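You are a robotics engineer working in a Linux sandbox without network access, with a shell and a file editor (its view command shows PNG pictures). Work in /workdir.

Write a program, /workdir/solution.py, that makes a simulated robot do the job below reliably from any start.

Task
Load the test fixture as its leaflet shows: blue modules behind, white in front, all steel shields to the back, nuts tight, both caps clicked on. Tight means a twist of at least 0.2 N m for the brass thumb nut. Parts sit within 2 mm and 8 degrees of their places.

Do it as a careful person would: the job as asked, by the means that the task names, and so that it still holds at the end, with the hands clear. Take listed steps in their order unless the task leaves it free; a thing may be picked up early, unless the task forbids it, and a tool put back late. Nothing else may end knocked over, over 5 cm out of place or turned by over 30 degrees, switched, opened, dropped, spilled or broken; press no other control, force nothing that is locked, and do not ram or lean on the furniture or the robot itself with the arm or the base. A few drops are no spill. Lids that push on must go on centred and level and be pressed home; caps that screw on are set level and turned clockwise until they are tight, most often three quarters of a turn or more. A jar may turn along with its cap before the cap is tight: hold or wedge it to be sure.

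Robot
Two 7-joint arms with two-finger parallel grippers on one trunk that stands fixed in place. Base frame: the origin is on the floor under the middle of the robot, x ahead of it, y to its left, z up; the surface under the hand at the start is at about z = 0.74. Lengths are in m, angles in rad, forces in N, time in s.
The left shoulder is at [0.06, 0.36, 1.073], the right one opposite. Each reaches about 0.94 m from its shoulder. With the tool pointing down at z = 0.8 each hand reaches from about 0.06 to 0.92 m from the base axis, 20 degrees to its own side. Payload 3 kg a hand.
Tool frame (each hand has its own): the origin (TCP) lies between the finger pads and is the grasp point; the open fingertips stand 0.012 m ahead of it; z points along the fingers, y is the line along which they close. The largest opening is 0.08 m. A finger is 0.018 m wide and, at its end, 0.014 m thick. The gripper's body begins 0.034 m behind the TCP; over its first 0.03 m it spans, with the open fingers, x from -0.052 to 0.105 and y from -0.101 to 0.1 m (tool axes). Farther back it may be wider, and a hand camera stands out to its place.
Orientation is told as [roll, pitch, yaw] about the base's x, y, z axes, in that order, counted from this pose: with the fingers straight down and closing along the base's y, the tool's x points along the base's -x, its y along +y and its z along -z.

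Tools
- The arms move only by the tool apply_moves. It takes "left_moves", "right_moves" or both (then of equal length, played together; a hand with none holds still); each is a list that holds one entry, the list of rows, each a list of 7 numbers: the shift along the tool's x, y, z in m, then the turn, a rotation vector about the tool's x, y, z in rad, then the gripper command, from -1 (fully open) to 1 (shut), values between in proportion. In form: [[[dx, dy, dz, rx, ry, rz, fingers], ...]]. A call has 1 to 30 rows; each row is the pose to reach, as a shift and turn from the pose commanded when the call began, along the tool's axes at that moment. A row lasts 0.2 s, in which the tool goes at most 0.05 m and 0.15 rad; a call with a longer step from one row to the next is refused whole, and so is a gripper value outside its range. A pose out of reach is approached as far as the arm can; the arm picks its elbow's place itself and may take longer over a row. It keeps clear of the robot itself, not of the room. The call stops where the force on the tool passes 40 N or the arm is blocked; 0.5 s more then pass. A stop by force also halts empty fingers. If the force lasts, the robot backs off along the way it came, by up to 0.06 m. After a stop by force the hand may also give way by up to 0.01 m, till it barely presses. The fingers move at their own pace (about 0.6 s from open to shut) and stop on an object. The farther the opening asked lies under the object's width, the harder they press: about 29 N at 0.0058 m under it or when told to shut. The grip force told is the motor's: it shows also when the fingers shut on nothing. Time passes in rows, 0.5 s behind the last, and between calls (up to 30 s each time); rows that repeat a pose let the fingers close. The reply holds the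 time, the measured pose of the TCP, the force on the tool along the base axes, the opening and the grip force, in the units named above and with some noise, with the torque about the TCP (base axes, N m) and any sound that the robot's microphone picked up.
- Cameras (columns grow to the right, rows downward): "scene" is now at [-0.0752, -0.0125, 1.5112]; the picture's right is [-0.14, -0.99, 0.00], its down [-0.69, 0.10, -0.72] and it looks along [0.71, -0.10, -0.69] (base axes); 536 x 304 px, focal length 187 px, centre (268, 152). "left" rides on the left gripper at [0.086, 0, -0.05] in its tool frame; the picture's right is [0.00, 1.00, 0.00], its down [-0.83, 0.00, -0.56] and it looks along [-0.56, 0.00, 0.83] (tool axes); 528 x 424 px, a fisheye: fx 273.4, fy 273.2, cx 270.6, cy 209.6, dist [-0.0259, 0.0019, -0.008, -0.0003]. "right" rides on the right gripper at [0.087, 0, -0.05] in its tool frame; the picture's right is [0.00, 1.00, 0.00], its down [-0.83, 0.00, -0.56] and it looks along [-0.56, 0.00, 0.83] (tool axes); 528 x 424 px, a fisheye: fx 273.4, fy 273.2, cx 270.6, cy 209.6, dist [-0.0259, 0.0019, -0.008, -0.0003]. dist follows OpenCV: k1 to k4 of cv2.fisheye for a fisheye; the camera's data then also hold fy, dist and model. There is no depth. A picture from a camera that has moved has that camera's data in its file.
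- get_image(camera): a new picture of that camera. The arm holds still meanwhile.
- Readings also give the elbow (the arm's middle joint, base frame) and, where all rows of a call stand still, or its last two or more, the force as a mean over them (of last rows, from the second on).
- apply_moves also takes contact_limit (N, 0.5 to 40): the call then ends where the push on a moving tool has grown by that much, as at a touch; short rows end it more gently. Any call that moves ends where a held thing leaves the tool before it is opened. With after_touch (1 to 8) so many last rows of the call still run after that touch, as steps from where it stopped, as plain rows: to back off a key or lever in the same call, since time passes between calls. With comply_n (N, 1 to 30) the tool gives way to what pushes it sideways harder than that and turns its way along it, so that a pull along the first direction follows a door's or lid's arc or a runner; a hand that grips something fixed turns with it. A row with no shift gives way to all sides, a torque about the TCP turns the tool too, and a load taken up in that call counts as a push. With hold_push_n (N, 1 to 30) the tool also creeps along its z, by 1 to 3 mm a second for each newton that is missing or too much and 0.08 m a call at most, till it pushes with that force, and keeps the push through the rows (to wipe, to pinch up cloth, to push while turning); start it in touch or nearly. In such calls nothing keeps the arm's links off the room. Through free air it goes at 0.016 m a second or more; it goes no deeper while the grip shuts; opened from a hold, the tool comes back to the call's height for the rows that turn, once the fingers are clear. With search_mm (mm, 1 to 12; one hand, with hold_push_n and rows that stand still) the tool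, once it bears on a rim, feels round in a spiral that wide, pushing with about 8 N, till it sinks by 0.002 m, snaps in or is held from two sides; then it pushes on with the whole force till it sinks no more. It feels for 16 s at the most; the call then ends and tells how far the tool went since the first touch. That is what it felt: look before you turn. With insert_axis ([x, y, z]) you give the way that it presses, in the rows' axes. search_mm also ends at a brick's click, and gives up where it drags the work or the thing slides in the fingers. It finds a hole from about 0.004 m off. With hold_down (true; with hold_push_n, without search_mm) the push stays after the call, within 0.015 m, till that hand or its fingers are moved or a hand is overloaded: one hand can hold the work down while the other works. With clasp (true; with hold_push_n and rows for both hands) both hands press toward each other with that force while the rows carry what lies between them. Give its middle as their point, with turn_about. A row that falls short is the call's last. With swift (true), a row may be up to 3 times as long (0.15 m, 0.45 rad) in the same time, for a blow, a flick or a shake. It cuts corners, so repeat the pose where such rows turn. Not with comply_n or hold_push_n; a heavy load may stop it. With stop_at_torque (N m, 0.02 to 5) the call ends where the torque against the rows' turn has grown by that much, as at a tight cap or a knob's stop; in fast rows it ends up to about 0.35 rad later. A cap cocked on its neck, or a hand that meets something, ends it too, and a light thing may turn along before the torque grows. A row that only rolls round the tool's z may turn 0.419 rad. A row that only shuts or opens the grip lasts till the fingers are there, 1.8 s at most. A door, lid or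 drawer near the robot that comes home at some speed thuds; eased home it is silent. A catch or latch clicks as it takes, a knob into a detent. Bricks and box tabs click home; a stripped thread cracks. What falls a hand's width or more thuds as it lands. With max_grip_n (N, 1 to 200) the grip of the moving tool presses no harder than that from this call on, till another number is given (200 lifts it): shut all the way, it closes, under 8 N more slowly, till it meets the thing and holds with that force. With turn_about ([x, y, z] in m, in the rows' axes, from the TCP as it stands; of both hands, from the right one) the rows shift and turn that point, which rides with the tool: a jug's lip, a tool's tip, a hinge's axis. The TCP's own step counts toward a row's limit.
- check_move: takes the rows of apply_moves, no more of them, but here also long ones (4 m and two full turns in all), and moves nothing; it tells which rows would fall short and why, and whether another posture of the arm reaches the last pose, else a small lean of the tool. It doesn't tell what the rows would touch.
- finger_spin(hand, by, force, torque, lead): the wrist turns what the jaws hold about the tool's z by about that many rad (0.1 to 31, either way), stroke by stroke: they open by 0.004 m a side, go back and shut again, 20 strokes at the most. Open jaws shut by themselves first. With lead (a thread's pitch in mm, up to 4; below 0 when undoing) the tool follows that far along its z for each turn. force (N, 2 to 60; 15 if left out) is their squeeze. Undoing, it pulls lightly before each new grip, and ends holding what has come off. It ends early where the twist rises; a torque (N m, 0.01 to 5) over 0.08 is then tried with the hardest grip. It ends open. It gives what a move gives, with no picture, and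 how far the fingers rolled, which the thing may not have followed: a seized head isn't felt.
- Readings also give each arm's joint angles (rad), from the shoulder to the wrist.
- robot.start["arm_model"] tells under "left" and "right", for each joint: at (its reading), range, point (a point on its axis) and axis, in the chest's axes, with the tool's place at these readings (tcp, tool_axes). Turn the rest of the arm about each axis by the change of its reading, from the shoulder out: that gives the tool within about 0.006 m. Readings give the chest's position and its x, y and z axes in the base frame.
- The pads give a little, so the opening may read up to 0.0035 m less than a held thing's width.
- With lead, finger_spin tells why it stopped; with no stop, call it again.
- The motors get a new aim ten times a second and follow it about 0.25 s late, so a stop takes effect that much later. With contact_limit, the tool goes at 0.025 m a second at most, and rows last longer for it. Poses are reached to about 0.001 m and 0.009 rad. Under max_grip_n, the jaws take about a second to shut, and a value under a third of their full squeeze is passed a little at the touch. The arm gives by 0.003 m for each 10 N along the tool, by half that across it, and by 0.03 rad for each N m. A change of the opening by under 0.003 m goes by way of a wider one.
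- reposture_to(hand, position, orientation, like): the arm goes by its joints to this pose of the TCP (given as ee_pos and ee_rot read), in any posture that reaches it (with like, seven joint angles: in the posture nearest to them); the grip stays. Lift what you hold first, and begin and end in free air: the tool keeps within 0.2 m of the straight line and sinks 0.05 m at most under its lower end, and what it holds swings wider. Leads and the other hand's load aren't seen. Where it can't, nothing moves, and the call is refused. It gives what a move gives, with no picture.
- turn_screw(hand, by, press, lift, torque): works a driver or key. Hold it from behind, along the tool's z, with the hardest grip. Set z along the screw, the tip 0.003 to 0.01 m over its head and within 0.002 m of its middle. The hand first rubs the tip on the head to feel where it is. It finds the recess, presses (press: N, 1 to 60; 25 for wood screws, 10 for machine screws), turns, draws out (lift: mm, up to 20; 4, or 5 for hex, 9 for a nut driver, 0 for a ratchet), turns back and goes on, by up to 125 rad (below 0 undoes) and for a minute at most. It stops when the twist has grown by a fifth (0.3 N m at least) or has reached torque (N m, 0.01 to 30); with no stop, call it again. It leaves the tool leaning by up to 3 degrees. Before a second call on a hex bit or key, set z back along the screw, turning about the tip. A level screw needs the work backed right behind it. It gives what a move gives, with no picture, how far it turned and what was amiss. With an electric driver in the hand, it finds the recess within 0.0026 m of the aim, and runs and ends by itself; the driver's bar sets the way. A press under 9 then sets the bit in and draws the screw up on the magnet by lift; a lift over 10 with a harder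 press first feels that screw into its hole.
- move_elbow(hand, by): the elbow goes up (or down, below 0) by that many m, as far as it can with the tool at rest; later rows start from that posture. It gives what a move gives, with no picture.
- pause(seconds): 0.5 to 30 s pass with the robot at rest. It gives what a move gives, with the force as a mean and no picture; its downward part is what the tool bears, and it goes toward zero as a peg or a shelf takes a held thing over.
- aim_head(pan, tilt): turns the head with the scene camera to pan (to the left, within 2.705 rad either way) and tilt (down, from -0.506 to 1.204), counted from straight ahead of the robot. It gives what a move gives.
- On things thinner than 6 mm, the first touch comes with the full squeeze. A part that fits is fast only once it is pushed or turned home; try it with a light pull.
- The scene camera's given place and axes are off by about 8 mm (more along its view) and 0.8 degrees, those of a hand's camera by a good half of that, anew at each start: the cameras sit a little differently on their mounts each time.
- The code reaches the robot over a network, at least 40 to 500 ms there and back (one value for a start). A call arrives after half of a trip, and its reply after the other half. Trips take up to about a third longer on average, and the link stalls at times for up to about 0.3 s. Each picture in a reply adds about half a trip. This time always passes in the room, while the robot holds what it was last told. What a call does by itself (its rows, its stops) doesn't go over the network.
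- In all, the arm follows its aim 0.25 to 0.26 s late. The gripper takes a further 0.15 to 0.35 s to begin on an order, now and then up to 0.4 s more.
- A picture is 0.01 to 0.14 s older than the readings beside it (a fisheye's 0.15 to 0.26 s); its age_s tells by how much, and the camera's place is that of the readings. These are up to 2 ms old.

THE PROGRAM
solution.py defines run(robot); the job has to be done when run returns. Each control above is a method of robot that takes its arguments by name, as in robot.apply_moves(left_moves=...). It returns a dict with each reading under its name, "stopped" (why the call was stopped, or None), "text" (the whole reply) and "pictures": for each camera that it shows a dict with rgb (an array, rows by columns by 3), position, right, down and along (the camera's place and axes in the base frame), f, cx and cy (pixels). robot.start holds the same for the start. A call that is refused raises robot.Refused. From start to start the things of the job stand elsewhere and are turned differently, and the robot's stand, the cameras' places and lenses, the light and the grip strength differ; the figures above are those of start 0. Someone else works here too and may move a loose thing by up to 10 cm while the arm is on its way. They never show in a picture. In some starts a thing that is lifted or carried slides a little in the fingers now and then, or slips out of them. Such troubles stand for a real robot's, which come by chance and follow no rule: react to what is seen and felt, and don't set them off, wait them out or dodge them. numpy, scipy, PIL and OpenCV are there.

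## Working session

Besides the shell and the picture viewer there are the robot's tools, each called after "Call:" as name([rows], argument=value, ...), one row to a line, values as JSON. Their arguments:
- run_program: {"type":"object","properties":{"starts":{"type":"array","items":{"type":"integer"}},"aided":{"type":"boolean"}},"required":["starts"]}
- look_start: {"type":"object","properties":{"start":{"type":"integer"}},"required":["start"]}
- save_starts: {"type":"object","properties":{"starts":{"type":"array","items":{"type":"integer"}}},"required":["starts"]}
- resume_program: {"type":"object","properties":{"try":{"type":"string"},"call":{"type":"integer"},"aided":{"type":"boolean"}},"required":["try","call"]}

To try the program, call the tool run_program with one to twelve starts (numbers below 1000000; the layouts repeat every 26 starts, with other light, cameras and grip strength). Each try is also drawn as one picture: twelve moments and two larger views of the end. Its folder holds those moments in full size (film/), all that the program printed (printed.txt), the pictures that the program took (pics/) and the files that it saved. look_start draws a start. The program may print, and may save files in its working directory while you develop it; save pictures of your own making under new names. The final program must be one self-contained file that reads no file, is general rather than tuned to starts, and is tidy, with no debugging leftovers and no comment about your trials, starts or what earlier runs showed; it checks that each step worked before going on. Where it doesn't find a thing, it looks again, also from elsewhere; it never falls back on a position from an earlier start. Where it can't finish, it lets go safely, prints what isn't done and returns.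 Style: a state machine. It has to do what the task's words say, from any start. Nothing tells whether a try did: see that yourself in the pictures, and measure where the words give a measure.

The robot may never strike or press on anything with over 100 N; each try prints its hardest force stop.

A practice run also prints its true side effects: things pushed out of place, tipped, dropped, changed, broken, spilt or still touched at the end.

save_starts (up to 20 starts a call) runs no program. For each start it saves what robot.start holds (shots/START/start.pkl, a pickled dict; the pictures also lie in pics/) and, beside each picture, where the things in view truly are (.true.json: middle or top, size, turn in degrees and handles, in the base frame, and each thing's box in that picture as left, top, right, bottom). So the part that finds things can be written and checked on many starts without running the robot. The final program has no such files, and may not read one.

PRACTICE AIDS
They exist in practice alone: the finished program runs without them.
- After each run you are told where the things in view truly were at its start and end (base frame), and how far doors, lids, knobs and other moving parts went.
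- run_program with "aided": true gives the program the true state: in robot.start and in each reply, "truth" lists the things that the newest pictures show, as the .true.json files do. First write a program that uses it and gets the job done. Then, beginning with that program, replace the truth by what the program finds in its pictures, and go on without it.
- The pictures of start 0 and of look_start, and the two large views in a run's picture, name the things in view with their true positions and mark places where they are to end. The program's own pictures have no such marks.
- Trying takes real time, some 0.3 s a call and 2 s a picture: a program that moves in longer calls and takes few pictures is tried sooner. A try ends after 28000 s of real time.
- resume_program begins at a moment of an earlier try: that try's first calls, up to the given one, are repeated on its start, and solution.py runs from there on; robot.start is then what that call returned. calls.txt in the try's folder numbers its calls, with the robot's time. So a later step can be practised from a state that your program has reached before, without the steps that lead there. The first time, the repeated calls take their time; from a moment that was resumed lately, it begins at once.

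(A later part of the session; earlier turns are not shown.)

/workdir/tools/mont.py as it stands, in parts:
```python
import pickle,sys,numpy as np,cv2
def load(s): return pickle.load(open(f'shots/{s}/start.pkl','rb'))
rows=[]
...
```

View /workdir/view/a.png

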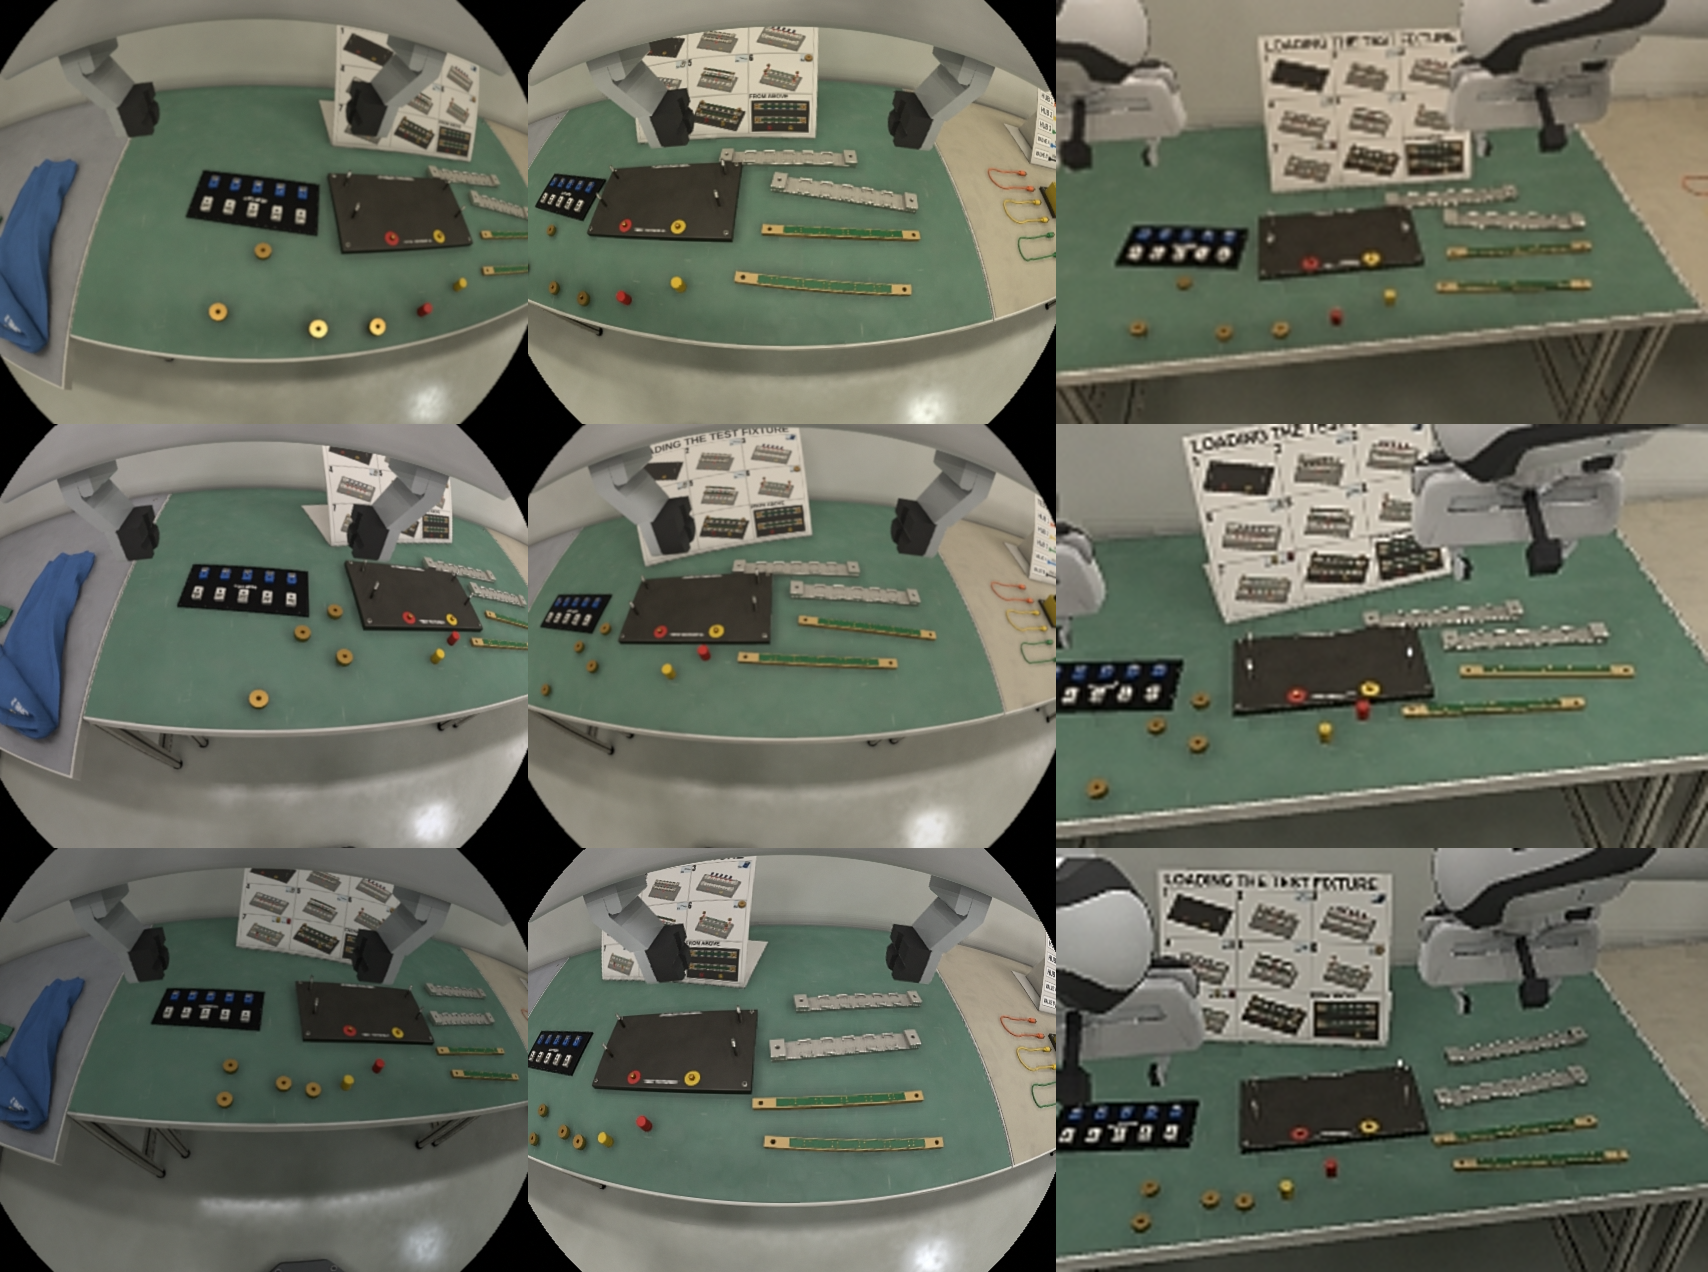

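```bash
cd /workdir; cat > tools/base.py <<'E'
import numpy as np, cv2, pickle
from scipy.spatial.transform import Rotation as Rot
R0 = np.diag([-1., 1., -1.])
def rot(yaw=0., pitch=0., roll=0.):
    return Rot.from_euler('xyz', [roll, pitch, yaw]).as_matrix() @ R0
class Cam:
    def __init__(s, p):
        s.rgb = np.asarray(p['rgb']); s.p = np.array(p['position'], float)
        s.R = np.array([p['right'], p['down'], p['along']], float).T
        s.f = np.array([p['f'], p.get('fy', p['f'])]); s.c = np.array([p['cx'], p['cy']])
        s.k = np.array(p['dist']) if 'dist' in p else None
    def proj(s, P):
        q = (np.asarray(P, float) - s.p) @ s.R
        if s.k is None: return q[..., :2] / q[..., 2:] * s.f + s.c
        r = np.maximum(np.hypot(q[..., 0], q[..., 1]), 1e-12); t = np.arctan2(r, q[..., 2]); t2 = t * t
        d = t * (1 + t2 * (s.k[0] + t2 * (s.k[1] + t2 * (s.k[2] + t2 * s.k[3]))))
        return q[..., :2] * (d / r)[..., None] * s.f + s.c
    def ray(s, uv):
        m = (np.asarray(uv, float) - s.c) / s.f
        if s.k is None:
            v = np.concatenate([m, np.ones_like(m[..., :1])], -1); return (v / np.linalg.norm(v, axis=-1, keepdims=True)) @ s.R.T
        d = np.maximum(np.linalg.norm(m, axis=-1), 1e-12); t = d.copy()
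        for _ in range(12):
            t2 = t * t; t = d / (1 + t2 * (s.k[0] + t2 * (s.k[1] + t2 * (s.k[2] + t2 * s.k[3]))))
        return np.concatenate([m * (np.sin(t) / d)[..., None], np.cos(t)[..., None]], -1) @ s.R.T
    def hit(s, uv, z):
        v = s.ray(uv); return s.p + v * ((z - s.p[2]) / v[..., 2])[..., None]
class Arm:
    def __init__(s, robot, side):
        s.robot, s.side = robot, side; s.r = robot.start
        s.p, s.R = s.meas(); s.g = 1 - 2 * min(s.r[side + '_width'], .08) / .08
    def meas(s):
        e = s.r[s.side + '_ee_rot']
        return np.array(s.r[s.side + '_ee_pos']), rot(e[2], e[1], e[0])
    def show(s, tag=''):
        r, k = s.r, s.side
        print(tag, k, 't', r['time_s'], 'p', r[k + '_ee_pos'], 'rot', r[k + '_ee_rot'], 'F', r[k + '_wrist_force'], 'T', r[k + '_wrist_torque'], 'w', r[k + '_width'], 'g', r[k + '_grip_force'], 'stop', r['stopped'])
    def go(s, p=None, R=None, w=None, step=.04, turn=.12, hold=0, **kw):
        p = s.p if p is None else np.array(p, float); R = s.R if R is None else R
        if w is not None: s.g = 1 - 2 * w / .08
        rv = Rot.from_matrix(s.R.T @ R).as_rotvec(); d = s.R.T @ (p - s.p)
        n = max(1, int(np.ceil(max(np.linalg.norm(d) / step, np.linalg.norm(rv) / turn))))
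        if n + hold > 30:
            s.go((s.p + p) / 2, s.R @ Rot.from_rotvec(rv / 2).as_matrix(), w, step, turn, 0, **kw)
            if s.r['stopped']: return s.r
            return s.go(p, R, w, step, turn, hold, **kw)
        rows = [[*(d * i / n), *(rv * i / n), s.g] for i in list(range(1, n + 1)) + [n] * hold]
        s.r = s.robot.apply_moves(**{s.side + '_moves': [[[float(x) for x in r] for r in rows]]}, **kw)
        if s.r['stopped'] or 'hold_push_n' in kw or 'comply_n' in kw: s.p, s.R = s.meas()
        else: s.p, s.R = p, R
        return s.r
    def pic(s, name):
        r = s.robot.get_image(camera=s.side)
        pickle.dump(r, open(name + '.pkl', 'wb'))
        return Cam(r['pictures'][s.side])
E
python3 - <<'E'
import sys; sys.path.insert(0,'tools')
from base import *
d=pickle.load(open('shots/0/start.pkl','rb'))['pictures']
c=Cam(d['right']); l=Cam(d['left'])
f=lambda u,v:(527-(u-528),423-v)
for n,uv in dict(leafR=(815,137),leafL=(637,142),plFL=(588,237),plFR=(733,239),plBR=(741,163),plBL=(606,166),red=(625,226),yel=(678,227),rc=(623,298),yc=(677,284)).items():
    print(n,c.hit(f(*uv),0.75).round(3))
for uv in [(263,250),(218,312),(318,329),(377,326),(425,309),(461,284)]:
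    print(l.hit((527-uv[0],423-uv[1]),.755).round(3))
E
```

```text
leafR [ 0.95  -0.352  0.75 ]
leafL [0.96  0.062 0.75 ]
plFL [0.701 0.085 0.75 ]
plFR [ 0.707 -0.208  0.75 ]
plBR [ 0.872 -0.205  0.75 ]
plBL [0.887 0.122 0.75 ]
red [ 0.728 -0.     0.75 ]
yel [ 0.728 -0.11   0.75 ]
rc [ 0.595 -0.036  0.75 ]
yc [ 0.628 -0.128  0.75 ]
[0.716 0.227 0.755]
[0.618 0.29  0.755]
[0.592 0.153 0.755]
[0.587 0.063 0.755]
[ 0.602 -0.028  0.755]
[ 0.633 -0.123  0.755]
```

```bash
cd /workdir; cat tools/base.py > solution.py; cat >> solution.py <<'E'
def campose(a, cam, yaw=0., down=56.):
    R = rot(yaw, -np.radians(55.7 - down))
    return np.array(cam) - R @ np.array([.087, 0, -.05]), R
def run(robot):
    r = Arm(robot, 'right'); l = Arm(robot, 'left')
    l.go([.6, .4, 1.05])
    r.go(*campose(r, [.70, -.145, 1.0], 0, 12)); r.show(); r.pic('leaf0')
    k = 1
    for z in (1.02, .92):
        for y in (-.03, -.145, -.26):
            r.go(*campose(r, [.84 + (z - .92) * .25, y, z], 0, 12)); r.show(); r.pic('leaf%d' % k); k += 1
    r.go(*campose(r, [.70, -.145, 1.0], 0, 30))
    for n, c, dn in [('fix0', [.70, -.05, .98], 56), ('fix1', [.72, -.15, .90], 56), ('fix2', [.68, -.05, .88], 56), ('nest0', [.76, -.39, .90], 56), ('nest1', [.78, -.39, .84], 56), ('nest2', [.78, -.31, .84], 56), ('con0', [.70, -.38, .84], 56), ('con1', [.70, -.30, .84], 56), ('cap', [.55, -.08, .85], 56), ('side', [.50, -.1, .83], 40)]:
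        r.go(*campose(r, c, 0, dn)); r.show(n); r.pic(n)
    print(r.r['text'])
    r.go([.6, -.4, 1.05], rot())
    for n, c, dn in [('mod0', [.76, .24, .90], 56), ('mod1', [.78, .24, .835], 56), ('mod2', [.82, .24, .835], 56), ('nut', [.56, .29, .835], 56), ('nut2', [.61, .29, .835], 56)]:
        l.go(*campose(l, c, 0, dn)); l.show(n); l.pic(n)
    l.go(w=0, hold=5); l.show(); l.pic('shut')
E
```

```text
(no output)
```

Call:
run_program(starts=[0], aided=true)

```text
start 0: the program ran to its end; ended at 51 s after 49 calls; force stops 0; side effects: none; picture: runs/004_start0/film.png
truly, at the start (base frame, m): nest bar middle [0.898, -0.289, 0.749], turned -91.0 degrees; contact bar middle [0.728, -0.381, 0.746], turned -93.0 degrees; blue sensor module middle [0.86, 0.316, 0.748], turned -99.0 degrees; blue sensor module middle [0.854, 0.275, 0.748], turned -99.0 degrees; blue sensor module middle [0.847, 0.235, 0.748], turned -99.0 degrees; blue sensor module middle [0.84, 0.195, 0.748], turned -99.0 degrees; blue sensor module middle [0.834, 0.154, 0.748], turned -99.0 degrees; nest bar middle [0.81, -0.393, 0.749], turned -100.0 degrees; contact bar middle [0.639, -0.344, 0.746], turned -96.0 degrees; white sensor module middle [0.809, 0.324, 0.748], turned 81.0 degrees; white sensor module middle [0.802, 0.284, 0.748], turned 81.0 degrees; white sensor module middle [0.796, 0.244, 0.748], turned 81.0 degrees; white sensor module middle [0.789, 0.203, 0.748], turned 81.0 degrees; white sensor module middle [0.782, 0.163, 0.748], turned 81.0 degrees; brass thumb nut middle [0.618, 0.29, 0.747], turned -90.0 degrees; brass thumb nut middle [0.591, 0.151, 0.747], turned -123.0 degrees
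truly, at the end (base frame, m): nest bar middle [0.898, -0.289, 0.749], turned -91.0 degrees; contact bar middle [0.728, -0.381, 0.746], turned -93.0 degrees; blue sensor module middle [0.86, 0.316, 0.748], turned -99.0 degrees; blue sensor module middle [0.854, 0.275, 0.748], turned -99.0 degrees; blue sensor module middle [0.847, 0.235, 0.748], turned -99.0 degrees; blue sensor module middle [0.84, 0.195, 0.748], turned -99.0 degrees; blue sensor module middle [0.834, 0.154, 0.748], turned -99.0 degrees; nest bar middle [0.81, -0.393, 0.749], turned -100.0 degrees; contact bar middle [0.639, -0.344, 0.746], turned -96.0 degrees; white sensor module middle [0.809, 0.324, 0.748], turned 81.0 degrees; white sensor module middle [0.802, 0.284, 0.748], turned 81.0 degrees; white sensor module middle [0.796, 0.244, 0.748], turned 81.0 degrees; white sensor module middle [0.789, 0.203, 0.748], turned 81.0 degrees; white sensor module middle [0.782, 0.163, 0.748], turned 81.0 degrees; brass thumb nut middle [0.618, 0.29, 0.747], turned -90.0 degrees; brass thumb nut middle [0.591, 0.151, 0.747], turned -123.0 degrees
03, 0.005, 0.002] F [-0.7, 0.0, 0.4] T [-0.04, -0.02, -0.01] w 0.0801 g 0.2 stop None
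nest1 right t 27.9 p [0.8264, -0.4159, 0.7841] rot [0.0, 0.005, 0.0] F [0.3, 0.9, 0.6] T [0.04, -0.02, -0.02] w 0.0801 g 0.1 stop None
nest2 right t 29.4 p [0.8284, -0.3371, 0.7849] rot [0.0, 0.005, 0.0] F [-0.2, -0.4, -0.7] T [-0.01, -0.01, 0.02] w 0.0801 g 0.0 stop None
con0 right t 31.6 p [0.7465, -0.407, 0.7836] rot [0.0, 0.005, 0.0] F [-0.1, -0.3, -0.6] T [-0.01, 0.02, -0.01] w 0.0801 g 0.1 stop None
con1 right t 33.0 p [0.748, -0.3251, 0.7837] rot [-0.002, 0.005, -0.002] F [1.2, 0.5, 1.1] T [0.03, 0.01, 0.01] w 0.0801 g 0.0 stop None
cap right t 35.1 p [0.5971, -0.1049, 0.7955] rot [-0.002, 0.003, -0.002] F [0.2, -0.7, 0.6] T [0.03, 0.0, 0.01] w 0.0801 g 0.0 stop None
side right t 36.5 p [0.5574, -0.1248, 0.8003] rot [0.007, -0.274, -0.003] F [0.7, -0.5, -1.5] T [0.02, -0.02, -0.03] w 0.0801 g 0.2 stop None
time_s: 36.5
left_ee_pos: [0.6015, 0.3987, 1.0499]
left_ee_rot: [0.0, 0.0, 0.0]
left_wrist_force: [0.3, -0.4, -0.8]
left_wrist_torque: [0.01, -0.01, -0.01]
left_width: 0.08
left_grip_force: 0.2
left_joint angles: [-0.016, 0.007, -0.056, 2.115, 0.0, 1.019, -0.072]
left_elbow: [0.1423, 0.3673, 1.3879]
right_ee_pos: [0.5574, -0.1248, 0.8003]
right_ee_rot: [0.007, -0.274, -0.003]
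right_wrist_force: [0.7, -0.5, -1.5]
right_wrist_torque: [0.02, -0.02, -0.03]
right_width: 0.0801
right_grip_force: 0.2
right_joint angles: [0.571, 0.471, -0.161, 2.34, -0.412, 0.093, 0.845]
right_elbow: [0.2483, -0.2535, 1.3187]
right joints allow a turn about the tool's z of: [2.443, -5.061]
chest position: [-0.0001, -0.0, 1.073]
chest axes: [[1.0, 0.0, 0.0], [0.0, 1.0, 0.0001], [0.0, -0.0001, 1.0]]
head pan, tilt: [-0.14, 0.768]
mod0 left t 42.0 p [0.8485, 0.2421, 0.8474] rot [0.0, 0.009, 0.0] F [-0.2, -0.1, -0.2] T [-0.02, -0.02, 0.01] w 0.08 g 0.0 stop None
mod1 left t 43.2 p [0.8557, 0.243, 0.8149] rot [0.0, 0.007, 0.0] F [0.0, 0.2, 0.0] T [0.0, -0.04, -0.02] w 0.08 g 0.0 stop None
mod2 left t 44.2 p [0.8558, 0.2429, 0.8154] rot [0.0, 0.005, 0.0] F [0.3, 0.1, -0.3] T [0.0, 0.03, -0.02] w 0.08 g 0.1 stop None
nut left t 46.9 p [0.5969, 0.292, 0.8153] rot [0.0, 0.002, 0.002] F [-0.5, -0.5, 0.2] T [0.03, 0.03, 0.0] w 0.08 g 0.1 stop None
nut2 left t 48.1 p [0.6459, 0.2919, 0.8145] rot [0.0, 0.01, 0.0] F [0.5, 0.4, 0.2] T [0.02, -0.02, 0.02] w 0.08 g 0.0 stop None
 left t 50.9 p [0.6457, 0.2919, 0.8146] rot [0.0, 0.007, 0.0] F [-0.2, 0.2, 1.0] T [0.0, 0.01, 0.03] w 0.0001 g 22.6 stop None
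```

```bash
cd /workdir; ls runs/004_start0 runs/004_start0/*/ | head -100; head -12 runs/004_start0/printed.txt; head -30 runs/004_start0/calls.txt | cut -c1-250
```

```text
runs/004_start0:
calls.txt
cap.pkl
con0.pkl
con1.pkl
film
film.png
fix0.pkl
fix1.pkl
fix2.pkl
leaf0.pkl
leaf1.pkl
leaf2.pkl
leaf3.pkl
leaf4.pkl
leaf5.pkl
leaf6.pkl
mod0.pkl
mod1.pkl
mod2.pkl
nest0.pkl
nest1.pkl
nest2.pkl
nut.pkl
nut2.pkl
pics
printed.txt
shut.pkl
side.pkl
solution.py

runs/004_start0/film/:
00_0s.png
01_6s.png
02_13s.png
03_13s.png
04_18s.png
05_23s.png
06_29s.png
07_35s.png
08_42s.png
09_42s.png
10_47s.png
11_51s.png

runs/004_start0/pics/:
000_left.json
000_left.png
000_right.json
000_right.png
000_scene.json
000_scene.png
003_right.json
003_right.png
006_right.json
006_right.png
008_right.json
008_right.png
010_right.json
010_right.png
013_right.json
013_right.png
015_right.json
015_right.png
017_right.json
017_right.png
021_right.json
021_right.png
023_right.json
023_right.png
026_right.json
026_right.png
028_right.json
028_right.png
030_right.json
030_right.png
033_right.json
033_right.png
035_right.json
035_right.png
037_right.json
037_right.png
040_right.json
040_right.png
042_right.json
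042_right.png
046_left.json
046_left.png
048_left.json
048_left.png
050_left.json
050_left.png
052_left.json
052_left.png
055_left.json
055_left.png
057_left.json
057_left.png
 right t 3.6 p [0.7962, -0.143, 1.0227] rot [-0.003, -0.759, 0.0] F [-0.3, -0.3, 1.0] T [0.01, 0.0, 0.01] w 0.0801 g 0.0 stop None
 right t 6.0 p [0.9248, -0.0541, 1.039] rot [0.004, -0.761, -0.005] F [-0.2, 0.5, 0.3] T [0.02, 0.01, 0.01] w 0.0801 g 0.0 stop None
 right t 7.8 p [0.9249, -0.1711, 1.0382] rot [0.003, -0.763, -0.005] F [-0.8, -0.1, 0.5] T [0.02, 0.0, 0.03] w 0.0801 g 0.0 stop None
 right t 9.9 p [0.9235, -0.2834, 1.0363] rot [0.005, -0.761, -0.005] F [-0.1, -0.2, 0.0] T [0.0, -0.01, 0.02] w 0.0801 g 0.0 stop None
 right t 12.9 p [0.8981, -0.0562, 0.9394] rot [0.005, -0.761, -0.005] F [0.3, 0.9, -0.2] T [-0.04, -0.03, 0.01] w 0.0801 g 0.1 stop None
 right t 14.3 p [0.8977, -0.1685, 0.9403] rot [0.007, -0.763, -0.003] F [-0.3, -0.3, -0.8] T [-0.03, -0.03, -0.07] w 0.0801 g 0.1 stop None
 right t 15.7 p [0.8981, -0.2856, 0.9399] rot [0.007, -0.763, -0.003] F [0.0, 0.4, -0.2] T [-0.04, -0.05, -0.07] w 0.0801 g 0.1 stop None
fix0 right t 19.6 p [0.7464, -0.0773, 0.9256] rot [0.0, 0.002, -0.002] F [0.7, 0.6, 0.2] T [0.0, 0.01, 0.0] w 0.0801 g 0.1 stop None
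fix1 right t 22.0 p [0.7676, -0.1759, 0.844] rot [0.0, 0.005, 0.0] F [-0.3, 0.4, 0.2] T [0.0, 0.03, -0.04] w 0.0801 g 0.1 stop None
fix2 right t 23.4 p [0.7272, -0.0755, 0.8254] rot [-0.001, 0.003, -0.001] F [0.1, 0.1, -0.4] T [0.0, 0.06, 0.01] w 0.0801 g 0.0 stop None
nest0 right t 26.0 p [0.8075, -0.414, 0.8434] rot [0.003, 0.005, 0.002] F [-0.7, 0.0, 0.4] T [-0.04, -0.02, -0.01] w 0.0801 g 0.2 stop None
nest1 right t 27.9 p [0.8264, -0.4159, 0.7841] rot [0.0, 0.005, 0.0] F [0.3, 0.9, 0.6] T [0.04, -0.02, -0.02] w 0.0801 g 0.1 stop None
1 1.6 s apply_moves
2 3.6 s apply_moves
3 3.8 s get_image
4 6.0 s apply_moves
5 6.1 s get_image
6 7.8 s apply_moves
7 7.9 s get_image
8 9.9 s apply_moves
9 10.0 s get_image
10 12.9 s apply_moves
11 13.0 s get_image
12 14.3 s apply_moves
13 14.4 s get_image
14 15.7 s apply_moves
15 15.8 s get_image
16 18.2 s apply_moves
17 19.6 s apply_moves
18 19.8 s get_image
19 22.0 s apply_moves
20 22.1 s get_image
21 23.4 s apply_moves
22 23.5 s get_image
23 26.0 s apply_moves
24 26.1 s get_image
25 27.9 s apply_moves
26 28.0 s get_image
27 29.4 s apply_moves
28 29.5 s get_image
29 31.6 s apply_moves
30 31.7 s get_image
```

View /workdir/runs/004_start0/film.png

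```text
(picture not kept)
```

```bash
cd /workdir; cat > tools/m.py <<'E'
import sys,pickle,numpy as np,cv2,os
# usage: m.py out cols scale files...
out,cols,sc=sys.argv[1],int(sys.argv[2]),float(sys.argv[3])
ims=[]
for f in sys.argv[4:]:
    if f.endswith('.pkl'):
        r=pickle.load(open(f,'rb')); p=list(r['pictures'].values())[0]; im=np.ascontiguousarray(p['rgb'][::-1,::-1,::-1])
    else:
        im=cv2.imread(f)
        if im.shape[:2]==(424,528): im=np.ascontiguousarray(im[::-1,::-1])
    im=cv2.resize(im,None,fx=sc,fy=sc,interpolation=cv2.INTER_CUBIC if sc>1 else cv2.INTER_AREA)
    cv2.putText(im,os.path.basename(f)[:-4],(4,14),0,.5,(0,255,255),1)
    ims.append(im)
H=max(i.shape[0] for i in ims); W=max(i.shape[1] for i in ims)
ims=[cv2.copyMakeBorder(i,0,H-i.shape[0],0,W-i.shape[1],0) for i in ims]
while len(ims)%cols: ims.append(ims[0]*0)
cv2.imwrite(out,np.vstack([np.hstack(ims[i:i+cols]) for i in range(0,len(ims),cols)]))
E
cd runs/004_start0; python3 ../../tools/m.py ../../view/a.png 3 1.2 leaf[1-6].pkl; python3 ../../tools/m.py ../../view/b.png 3 1.2 fix?.pkl nest?.pkl con?.pkl cap.pkl;  python3 ../../tools/m.py ../../view/c.png 3 1.2 side.pkl mod[01].pkl nut*.pkl shut.pkl
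```

```text
(no output)
```

View /workdir/view/a.png

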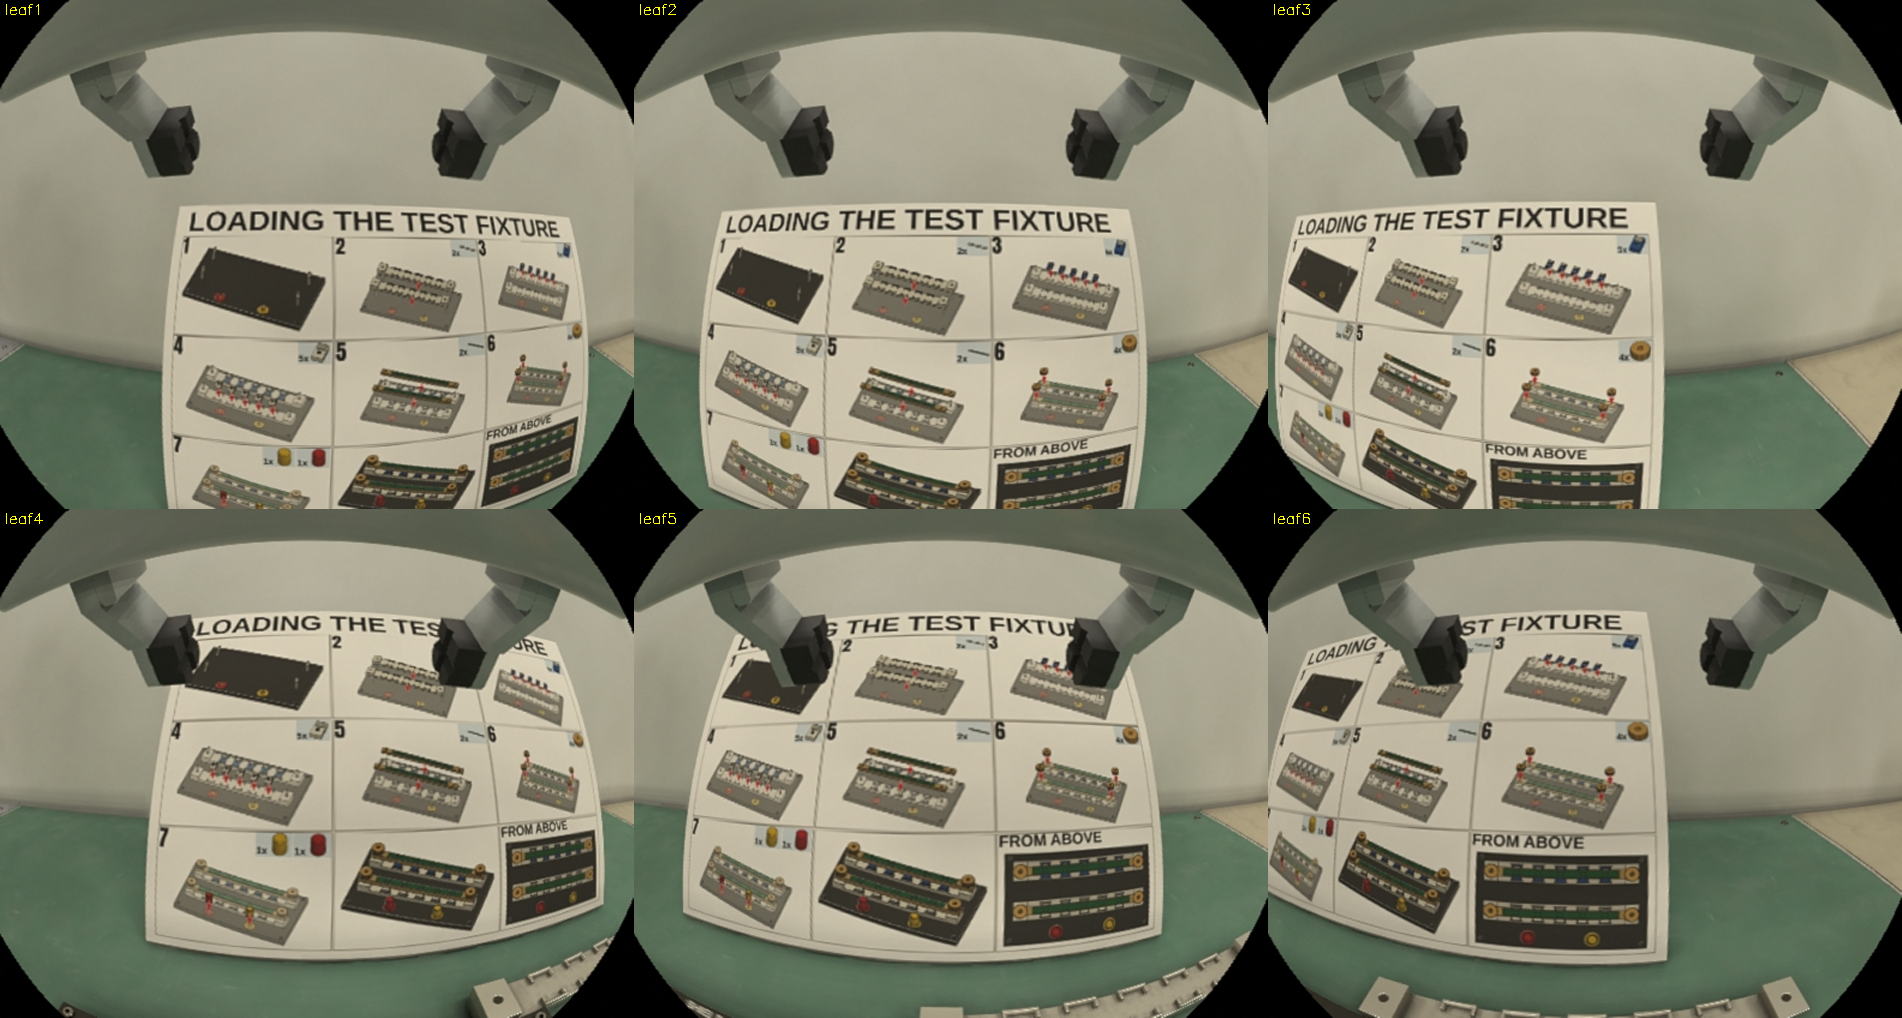

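View /workdir/view/b.png

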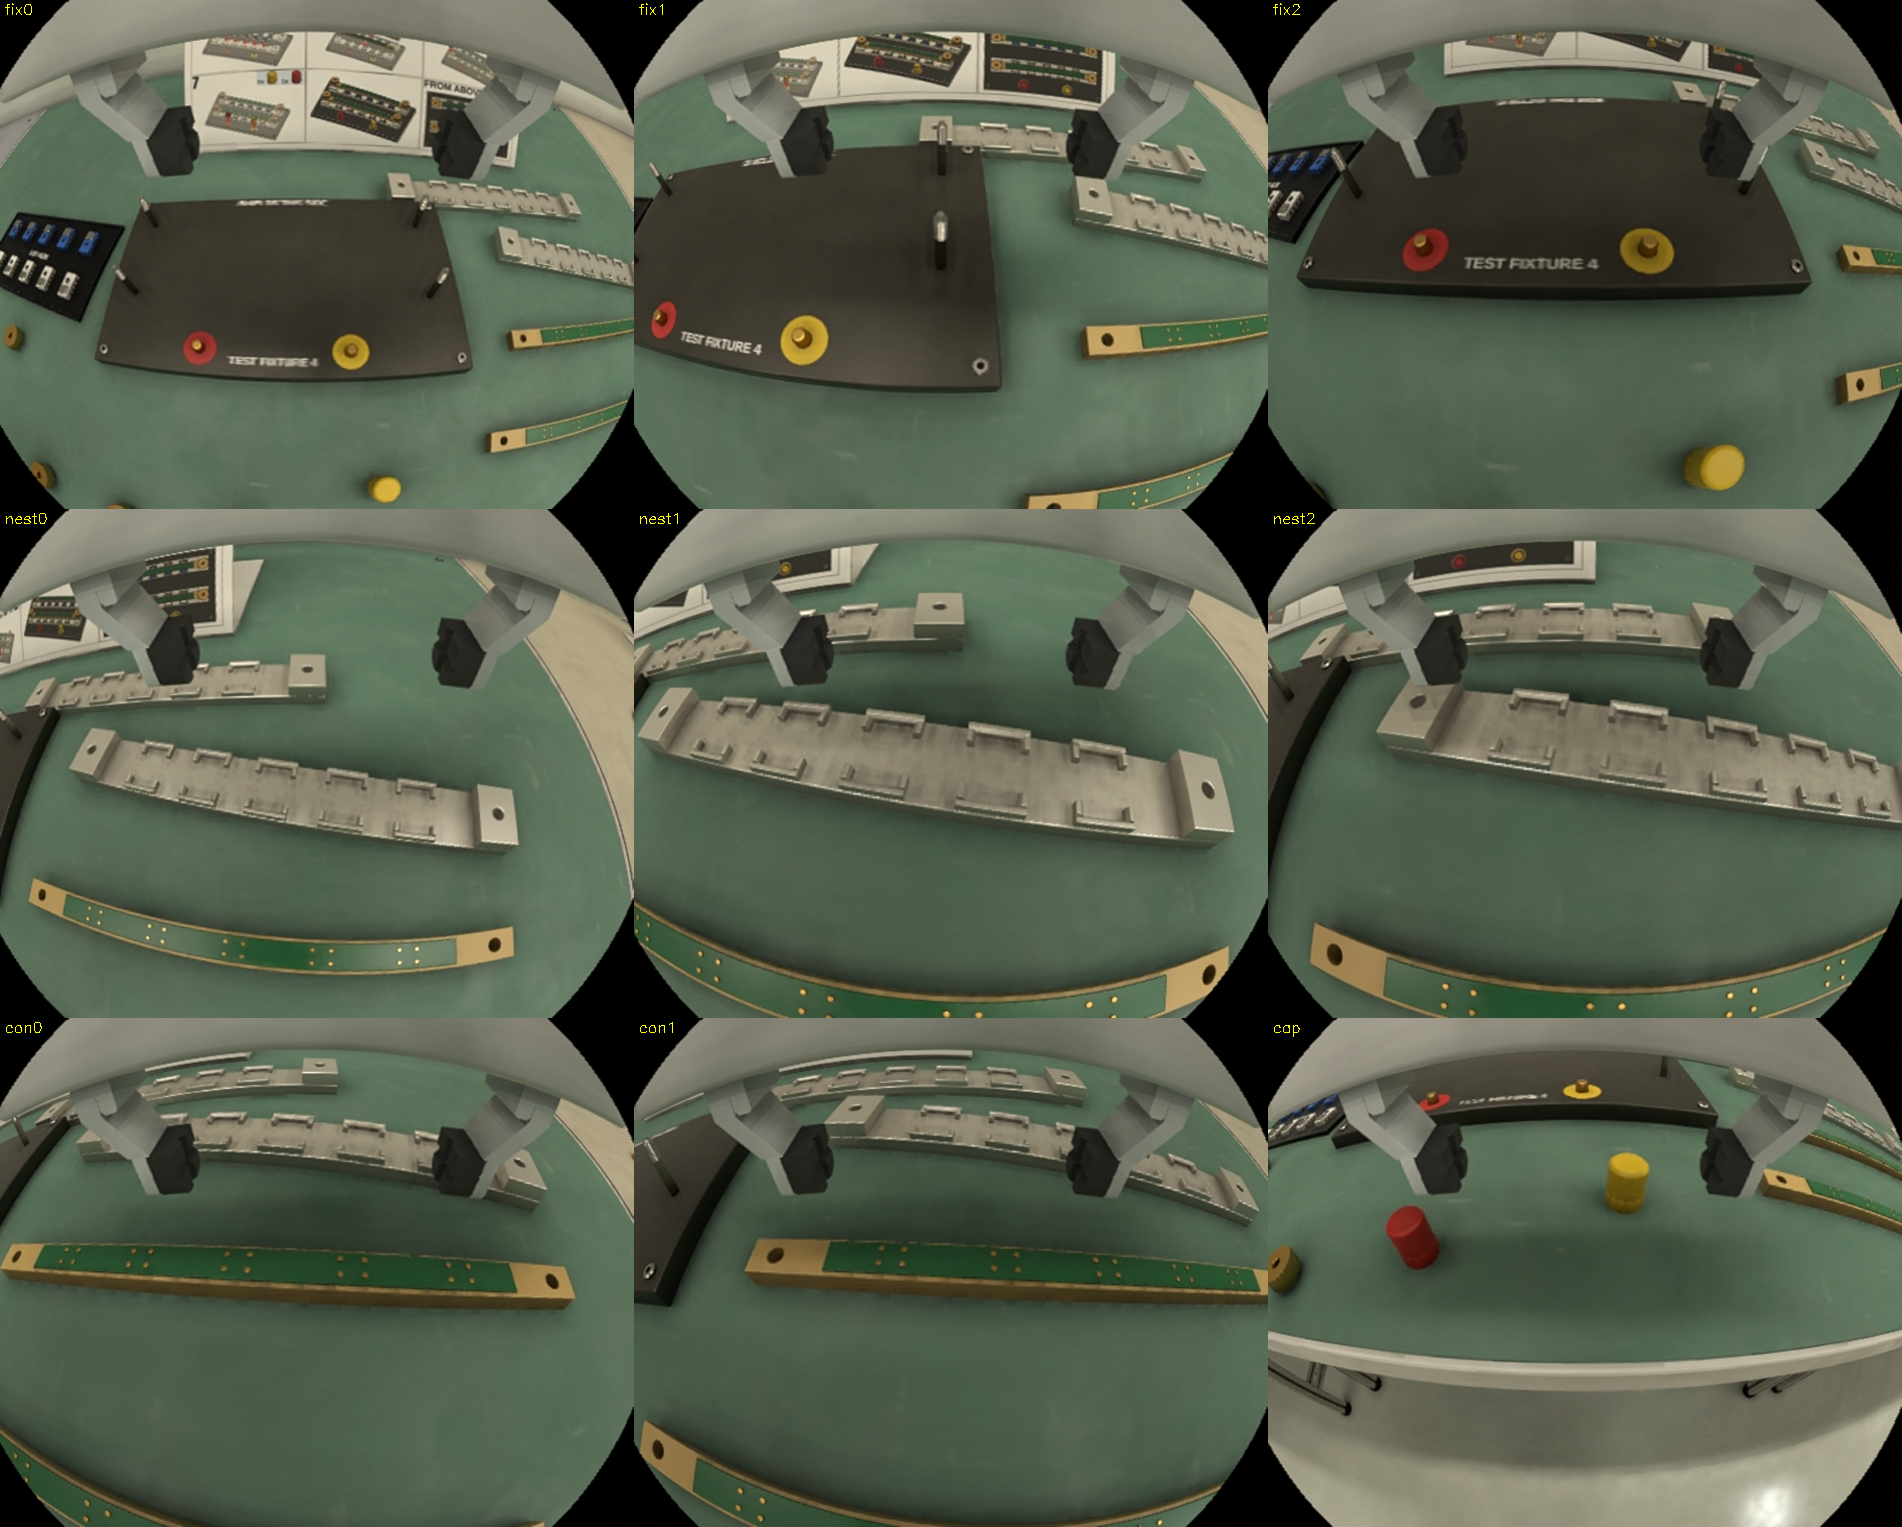

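View /workdir/view/c.png

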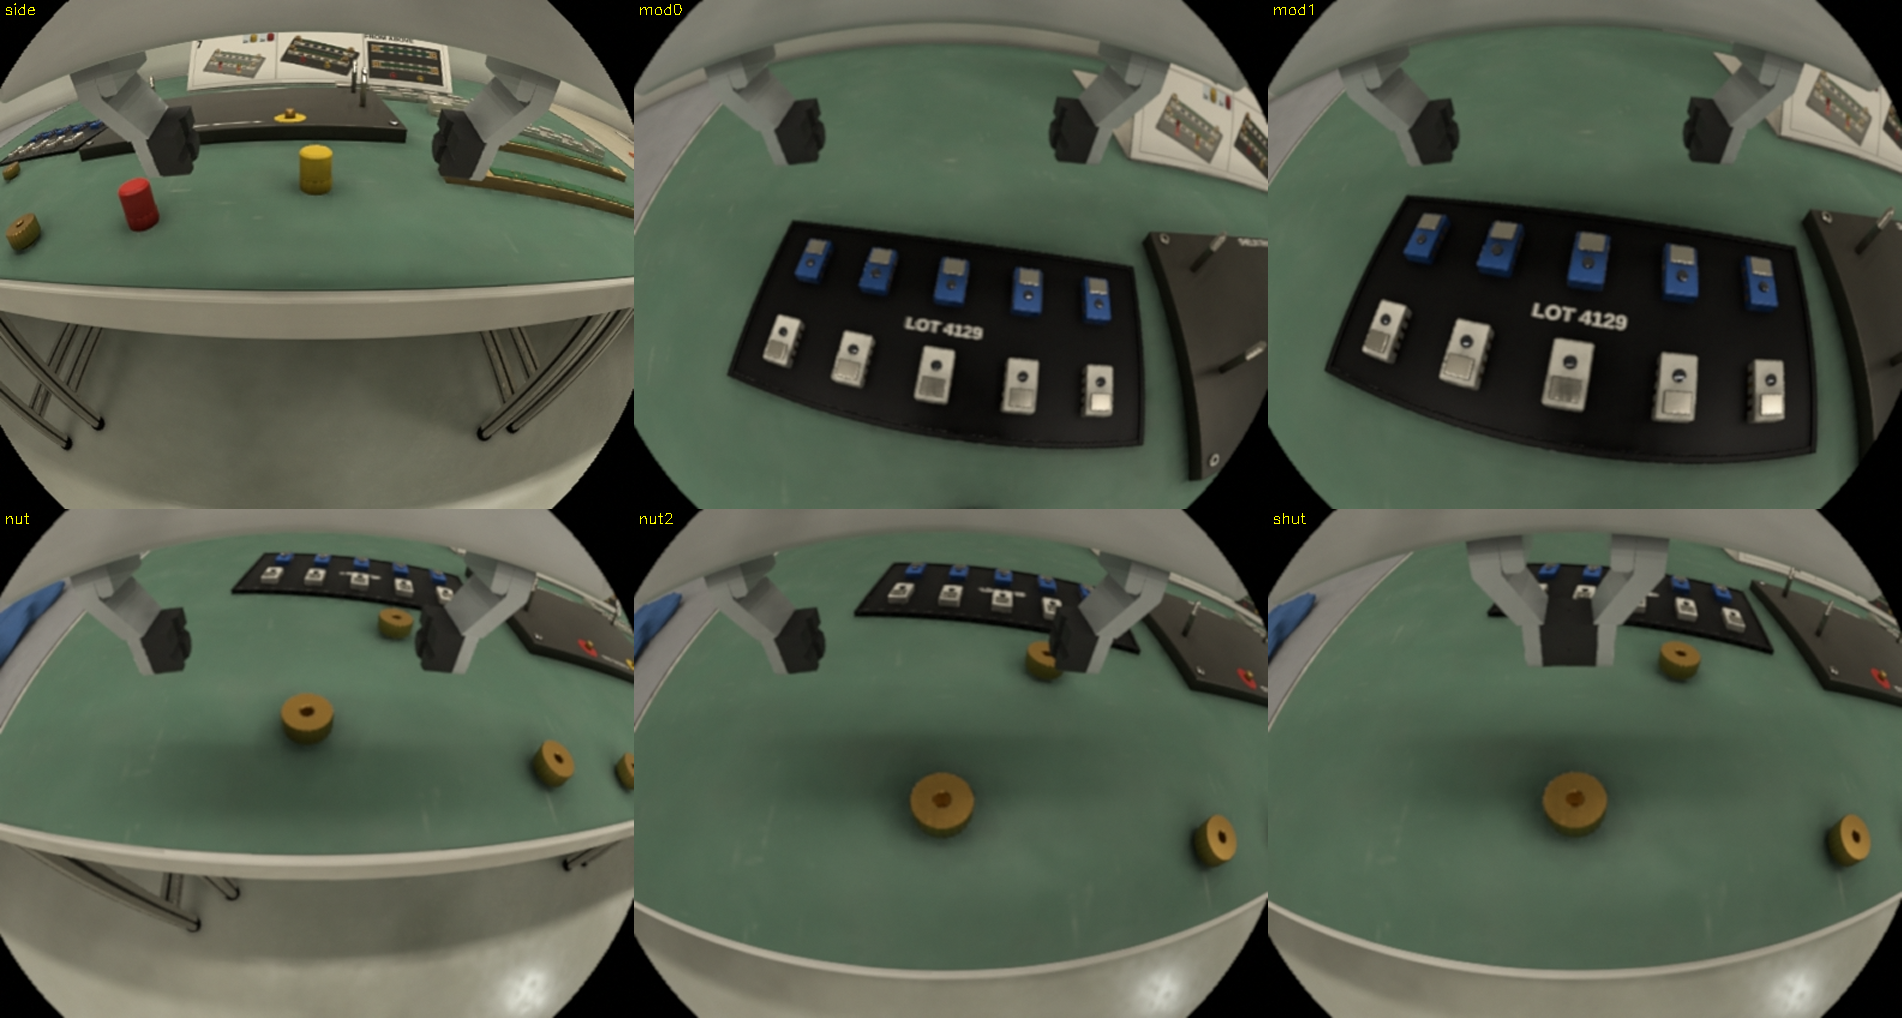

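```bash
cd /workdir; cat > tools/ortho.py <<'E'
from base import *
def ortho(c, x0, x1, y0, y1, z, res=.0005):
    xs=np.arange(x1,x0,-res); ys=np.arange(y1,y0,-res)
    P=np.stack([*np.meshgrid(xs,ys,indexing='ij'),np.full((len(xs),len(ys)),z)],-1)
    uv=c.proj(P).astype(np.float32)
    return cv2.remap(c.rgb,uv[...,0],uv[...,1],cv2.INTER_CUBIC)
E
python3 - <<'E'
import sys; sys.path.insert(0,'tools')
from ortho import *
ims=[]
for s in range(26):
    d=pickle.load(open(f'shots/{s}/start.pkl','rb'))
    c=Cam(d['pictures']['right'])
    im=ortho(c,.55,1.05,-.55,.2,.752,.002)
    for x in (.7,.8,.9): cv2.line(im,(0,int((1.05-x)/.002)),(400,int((1.05-x)/.002)),(255,0,255),1)
    for y in (.36,-.36): cv2.circle(im,(int((.2-y)/.002),int((1.05-.06)/.002)),int(.8/.002),(0,255,255),1)
    cv2.putText(im,str(s),(4,14),0,.5,(255,255,0),1)
    ims.append(im)
    print(s,d['left_ee_pos'],d['right_ee_pos'],d['chest position'],d['pictures']['left']['f'],d['pictures']['right']['f'],d['pictures']['left']['cx'],d['pictures']['left']['dist'],d['pictures']['left']['rgb'].shape)
ims+= [ims[0]*0]*4
cv2.imwrite('view/a.png',np.vstack([np.hstack(ims[i:i+5]) for i in range(0,30,5)])[...,::-1])
E
```

```text
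0 [0.6159, 0.2372, 1.0767] [0.5926, -0.2882, 1.0692] [-0.0001, 0.0001, 1.073] 273.4 273.4 270.6 [-0.0259  0.0019 -0.008  -0.0003] (424, 528, 3)
1 [0.5465, 0.2776, 1.0405] [0.5463, -0.2286, 1.0863] [-0.0, -0.0, 1.0731] 273.4 273.4 270.6 [-0.0259  0.0019 -0.008  -0.0003] (424, 528, 3)
2 [0.4875, 0.1811, 1.0857] [0.6087, -0.2531, 1.0577] [0.0001, 0.0, 1.073] 273.4 273.4 270.6 [-0.0259  0.0019 -0.008  -0.0003] (424, 528, 3)
3 [0.582, 0.2905, 1.0031] [0.5432, -0.1908, 1.0792] [0.0, -0.0002, 1.073] 273.4 273.4 270.6 [-0.0259  0.0019 -0.008  -0.0003] (424, 528, 3)
4 [0.5801, 0.2909, 1.0369] [0.526, -0.215, 1.0096] [0.0001, 0.0001, 1.073] 273.4 273.4 270.6 [-0.0259  0.0019 -0.008  -0.0003] (424, 528, 3)
5 [0.6072, 0.2535, 0.9979] [0.5977, -0.3292, 1.0092] [0.0001, 0.0002, 1.073] 273.4 273.4 270.6 [-0.0259  0.0019 -0.008  -0.0003] (424, 528, 3)
6 [0.6149, 0.289, 1.0676] [0.6366, -0.2773, 1.0561] [0.0002, 0.0, 1.073] 273.4 273.4 270.6 [-0.0259  0.0019 -0.008  -0.0003] (424, 528, 3)
7 [0.4555, 0.2373, 1.0688] [0.6206, -0.2851, 1.0871] [-0.0001, -0.0001, 1.0729] 273.4 273.4 270.6 [-0.0259  0.0019 -0.008  -0.0003] (424, 528, 3)
8 [0.5032, 0.2456, 1.0528] [0.4894, -0.2728, 1.0411] [-0.0, 0.0002, 1.073] 273.4 273.4 270.6 [-0.0259  0.0019 -0.008  -0.0003] (424, 528, 3)
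9 [0.5696, 0.2758, 1.0673] [0.488, -0.2077, 1.061] [-0.0001, -0.0, 1.0729] 273.4 273.4 270.6 [-0.0259  0.0019 -0.008  -0.0003] (424, 528, 3)
10 [0.5256, 0.2346, 1.0889] [0.4964, -0.2845, 1.0169] [0.0, 0.0, 1.073] 273.4 273.4 270.6 [-0.0259  0.0019 -0.008  -0.0003] (424, 528, 3)
11 [0.5657, 0.1867, 1.0601] [0.6099, -0.2706, 1.031] [-0.0, 0.0, 1.0729] 273.4 273.4 270.6 [-0.0259  0.0019 -0.008  -0.0003] (424, 528, 3)
12 [0.3745, 0.6381, 1.0005] [0.531, -0.2346, 0.9993] [-0.0, 0.0001, 1.0731] 273.4 273.4 270.6 [-0.0259  0.0019 -0.008  -0.0003] (424, 528, 3)
13 [0.6155, 0.2375, 1.0351] [0.5381, -0.2885, 1.0848] [0.0, -0.0002, 1.0729] 273.4 273.4 270.6 [-0.0259  0.0019 -0.008  -0.0003] (424, 528, 3)
14 [0.6185, 0.2564, 1.082] [0.5846, -0.2849, 1.059] [0.0002, 0.0, 1.073] 273.4 273.4 270.6 [-0.0259  0.0019 -0.008  -0.0003] (424, 528, 3)
15 [0.6092, 0.19, 1.002] [0.6119, -0.2886, 1.0764] [-0.0, 0.0001, 1.0729] 273.4 273.4 270.6 [-0.0259  0.0019 -0.008  -0.0003] (424, 528, 3)
16 [0.4998, 0.2023, 1.0964] [0.601, -0.22, 1.0622] [-0.0001, 0.0001, 1.073] 273.4 273.4 270.6 [-0.0259  0.0019 -0.008  -0.0003] (424, 528, 3)
17 [0.5228, 0.1886, 1.0809] [0.5462, -0.3145, 1.0615] [0.0, -0.0, 1.073] 273.4 273.4 270.6 [-0.0259  0.0019 -0.008  -0.0003] (424, 528, 3)
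18 [0.4815, 0.2142, 1.104] [0.5904, -0.3093, 0.9995] [0.0, 0.0, 1.073] 273.4 273.4 270.6 [-0.0259  0.0019 -0.008  -0.0003] (424, 528, 3)
19 [0.5597, 0.1903, 1.0576] [0.6044, -0.3218, 1.072] [0.0001, -0.0, 1.0731] 273.4 273.4 270.6 [-0.0259  0.0019 -0.008  -0.0003] (424, 528, 3)
20 [0.5322, 0.1678, 1.0153] [0.6094, -0.2752, 1.0174] [0.0002, -0.0001, 1.0729] 273.4 273.4 270.6 [-0.0259  0.0019 -0.008  -0.0003] (424, 528, 3)
21 [0.3734, 0.6398, 0.999] [0.5138, -0.2508, 1.0452] [-0.0, -0.0, 1.073] 273.4 273.4 270.6 [-0.0259  0.0019 -0.008  -0.0003] (424, 528, 3)
22 [0.5815, 0.2702, 1.0602] [0.5336, -0.2719, 1.0272] [0.0001, 0.0, 1.0728] 273.4 273.4 270.6 [-0.0259  0.0019 -0.008  -0.0003] (424, 528, 3)
23 [0.5606, 0.2827, 1.094] [0.4955, -0.1736, 1.038] [0.0002, -0.0, 1.0729] 273.4 273.4 270.6 [-0.0259  0.0019 -0.008  -0.0003] (424, 528, 3)
24 [0.542, 0.2011, 1.0691] [0.5975, -0.2931, 1.0626] [0.0, 0.0001, 1.0729] 273.4 273.4 270.6 [-0.0259  0.0019 -0.008  -0.0003] (424, 528, 3)
25 [0.6273, 0.1894, 1.0634] [0.5111, -0.2105, 1.041] [-0.0001, -0.0001, 1.0731] 273.4 273.4 270.6 [-0.0259  0.0019 -0.008  -0.0003] (424, 528, 3)
```

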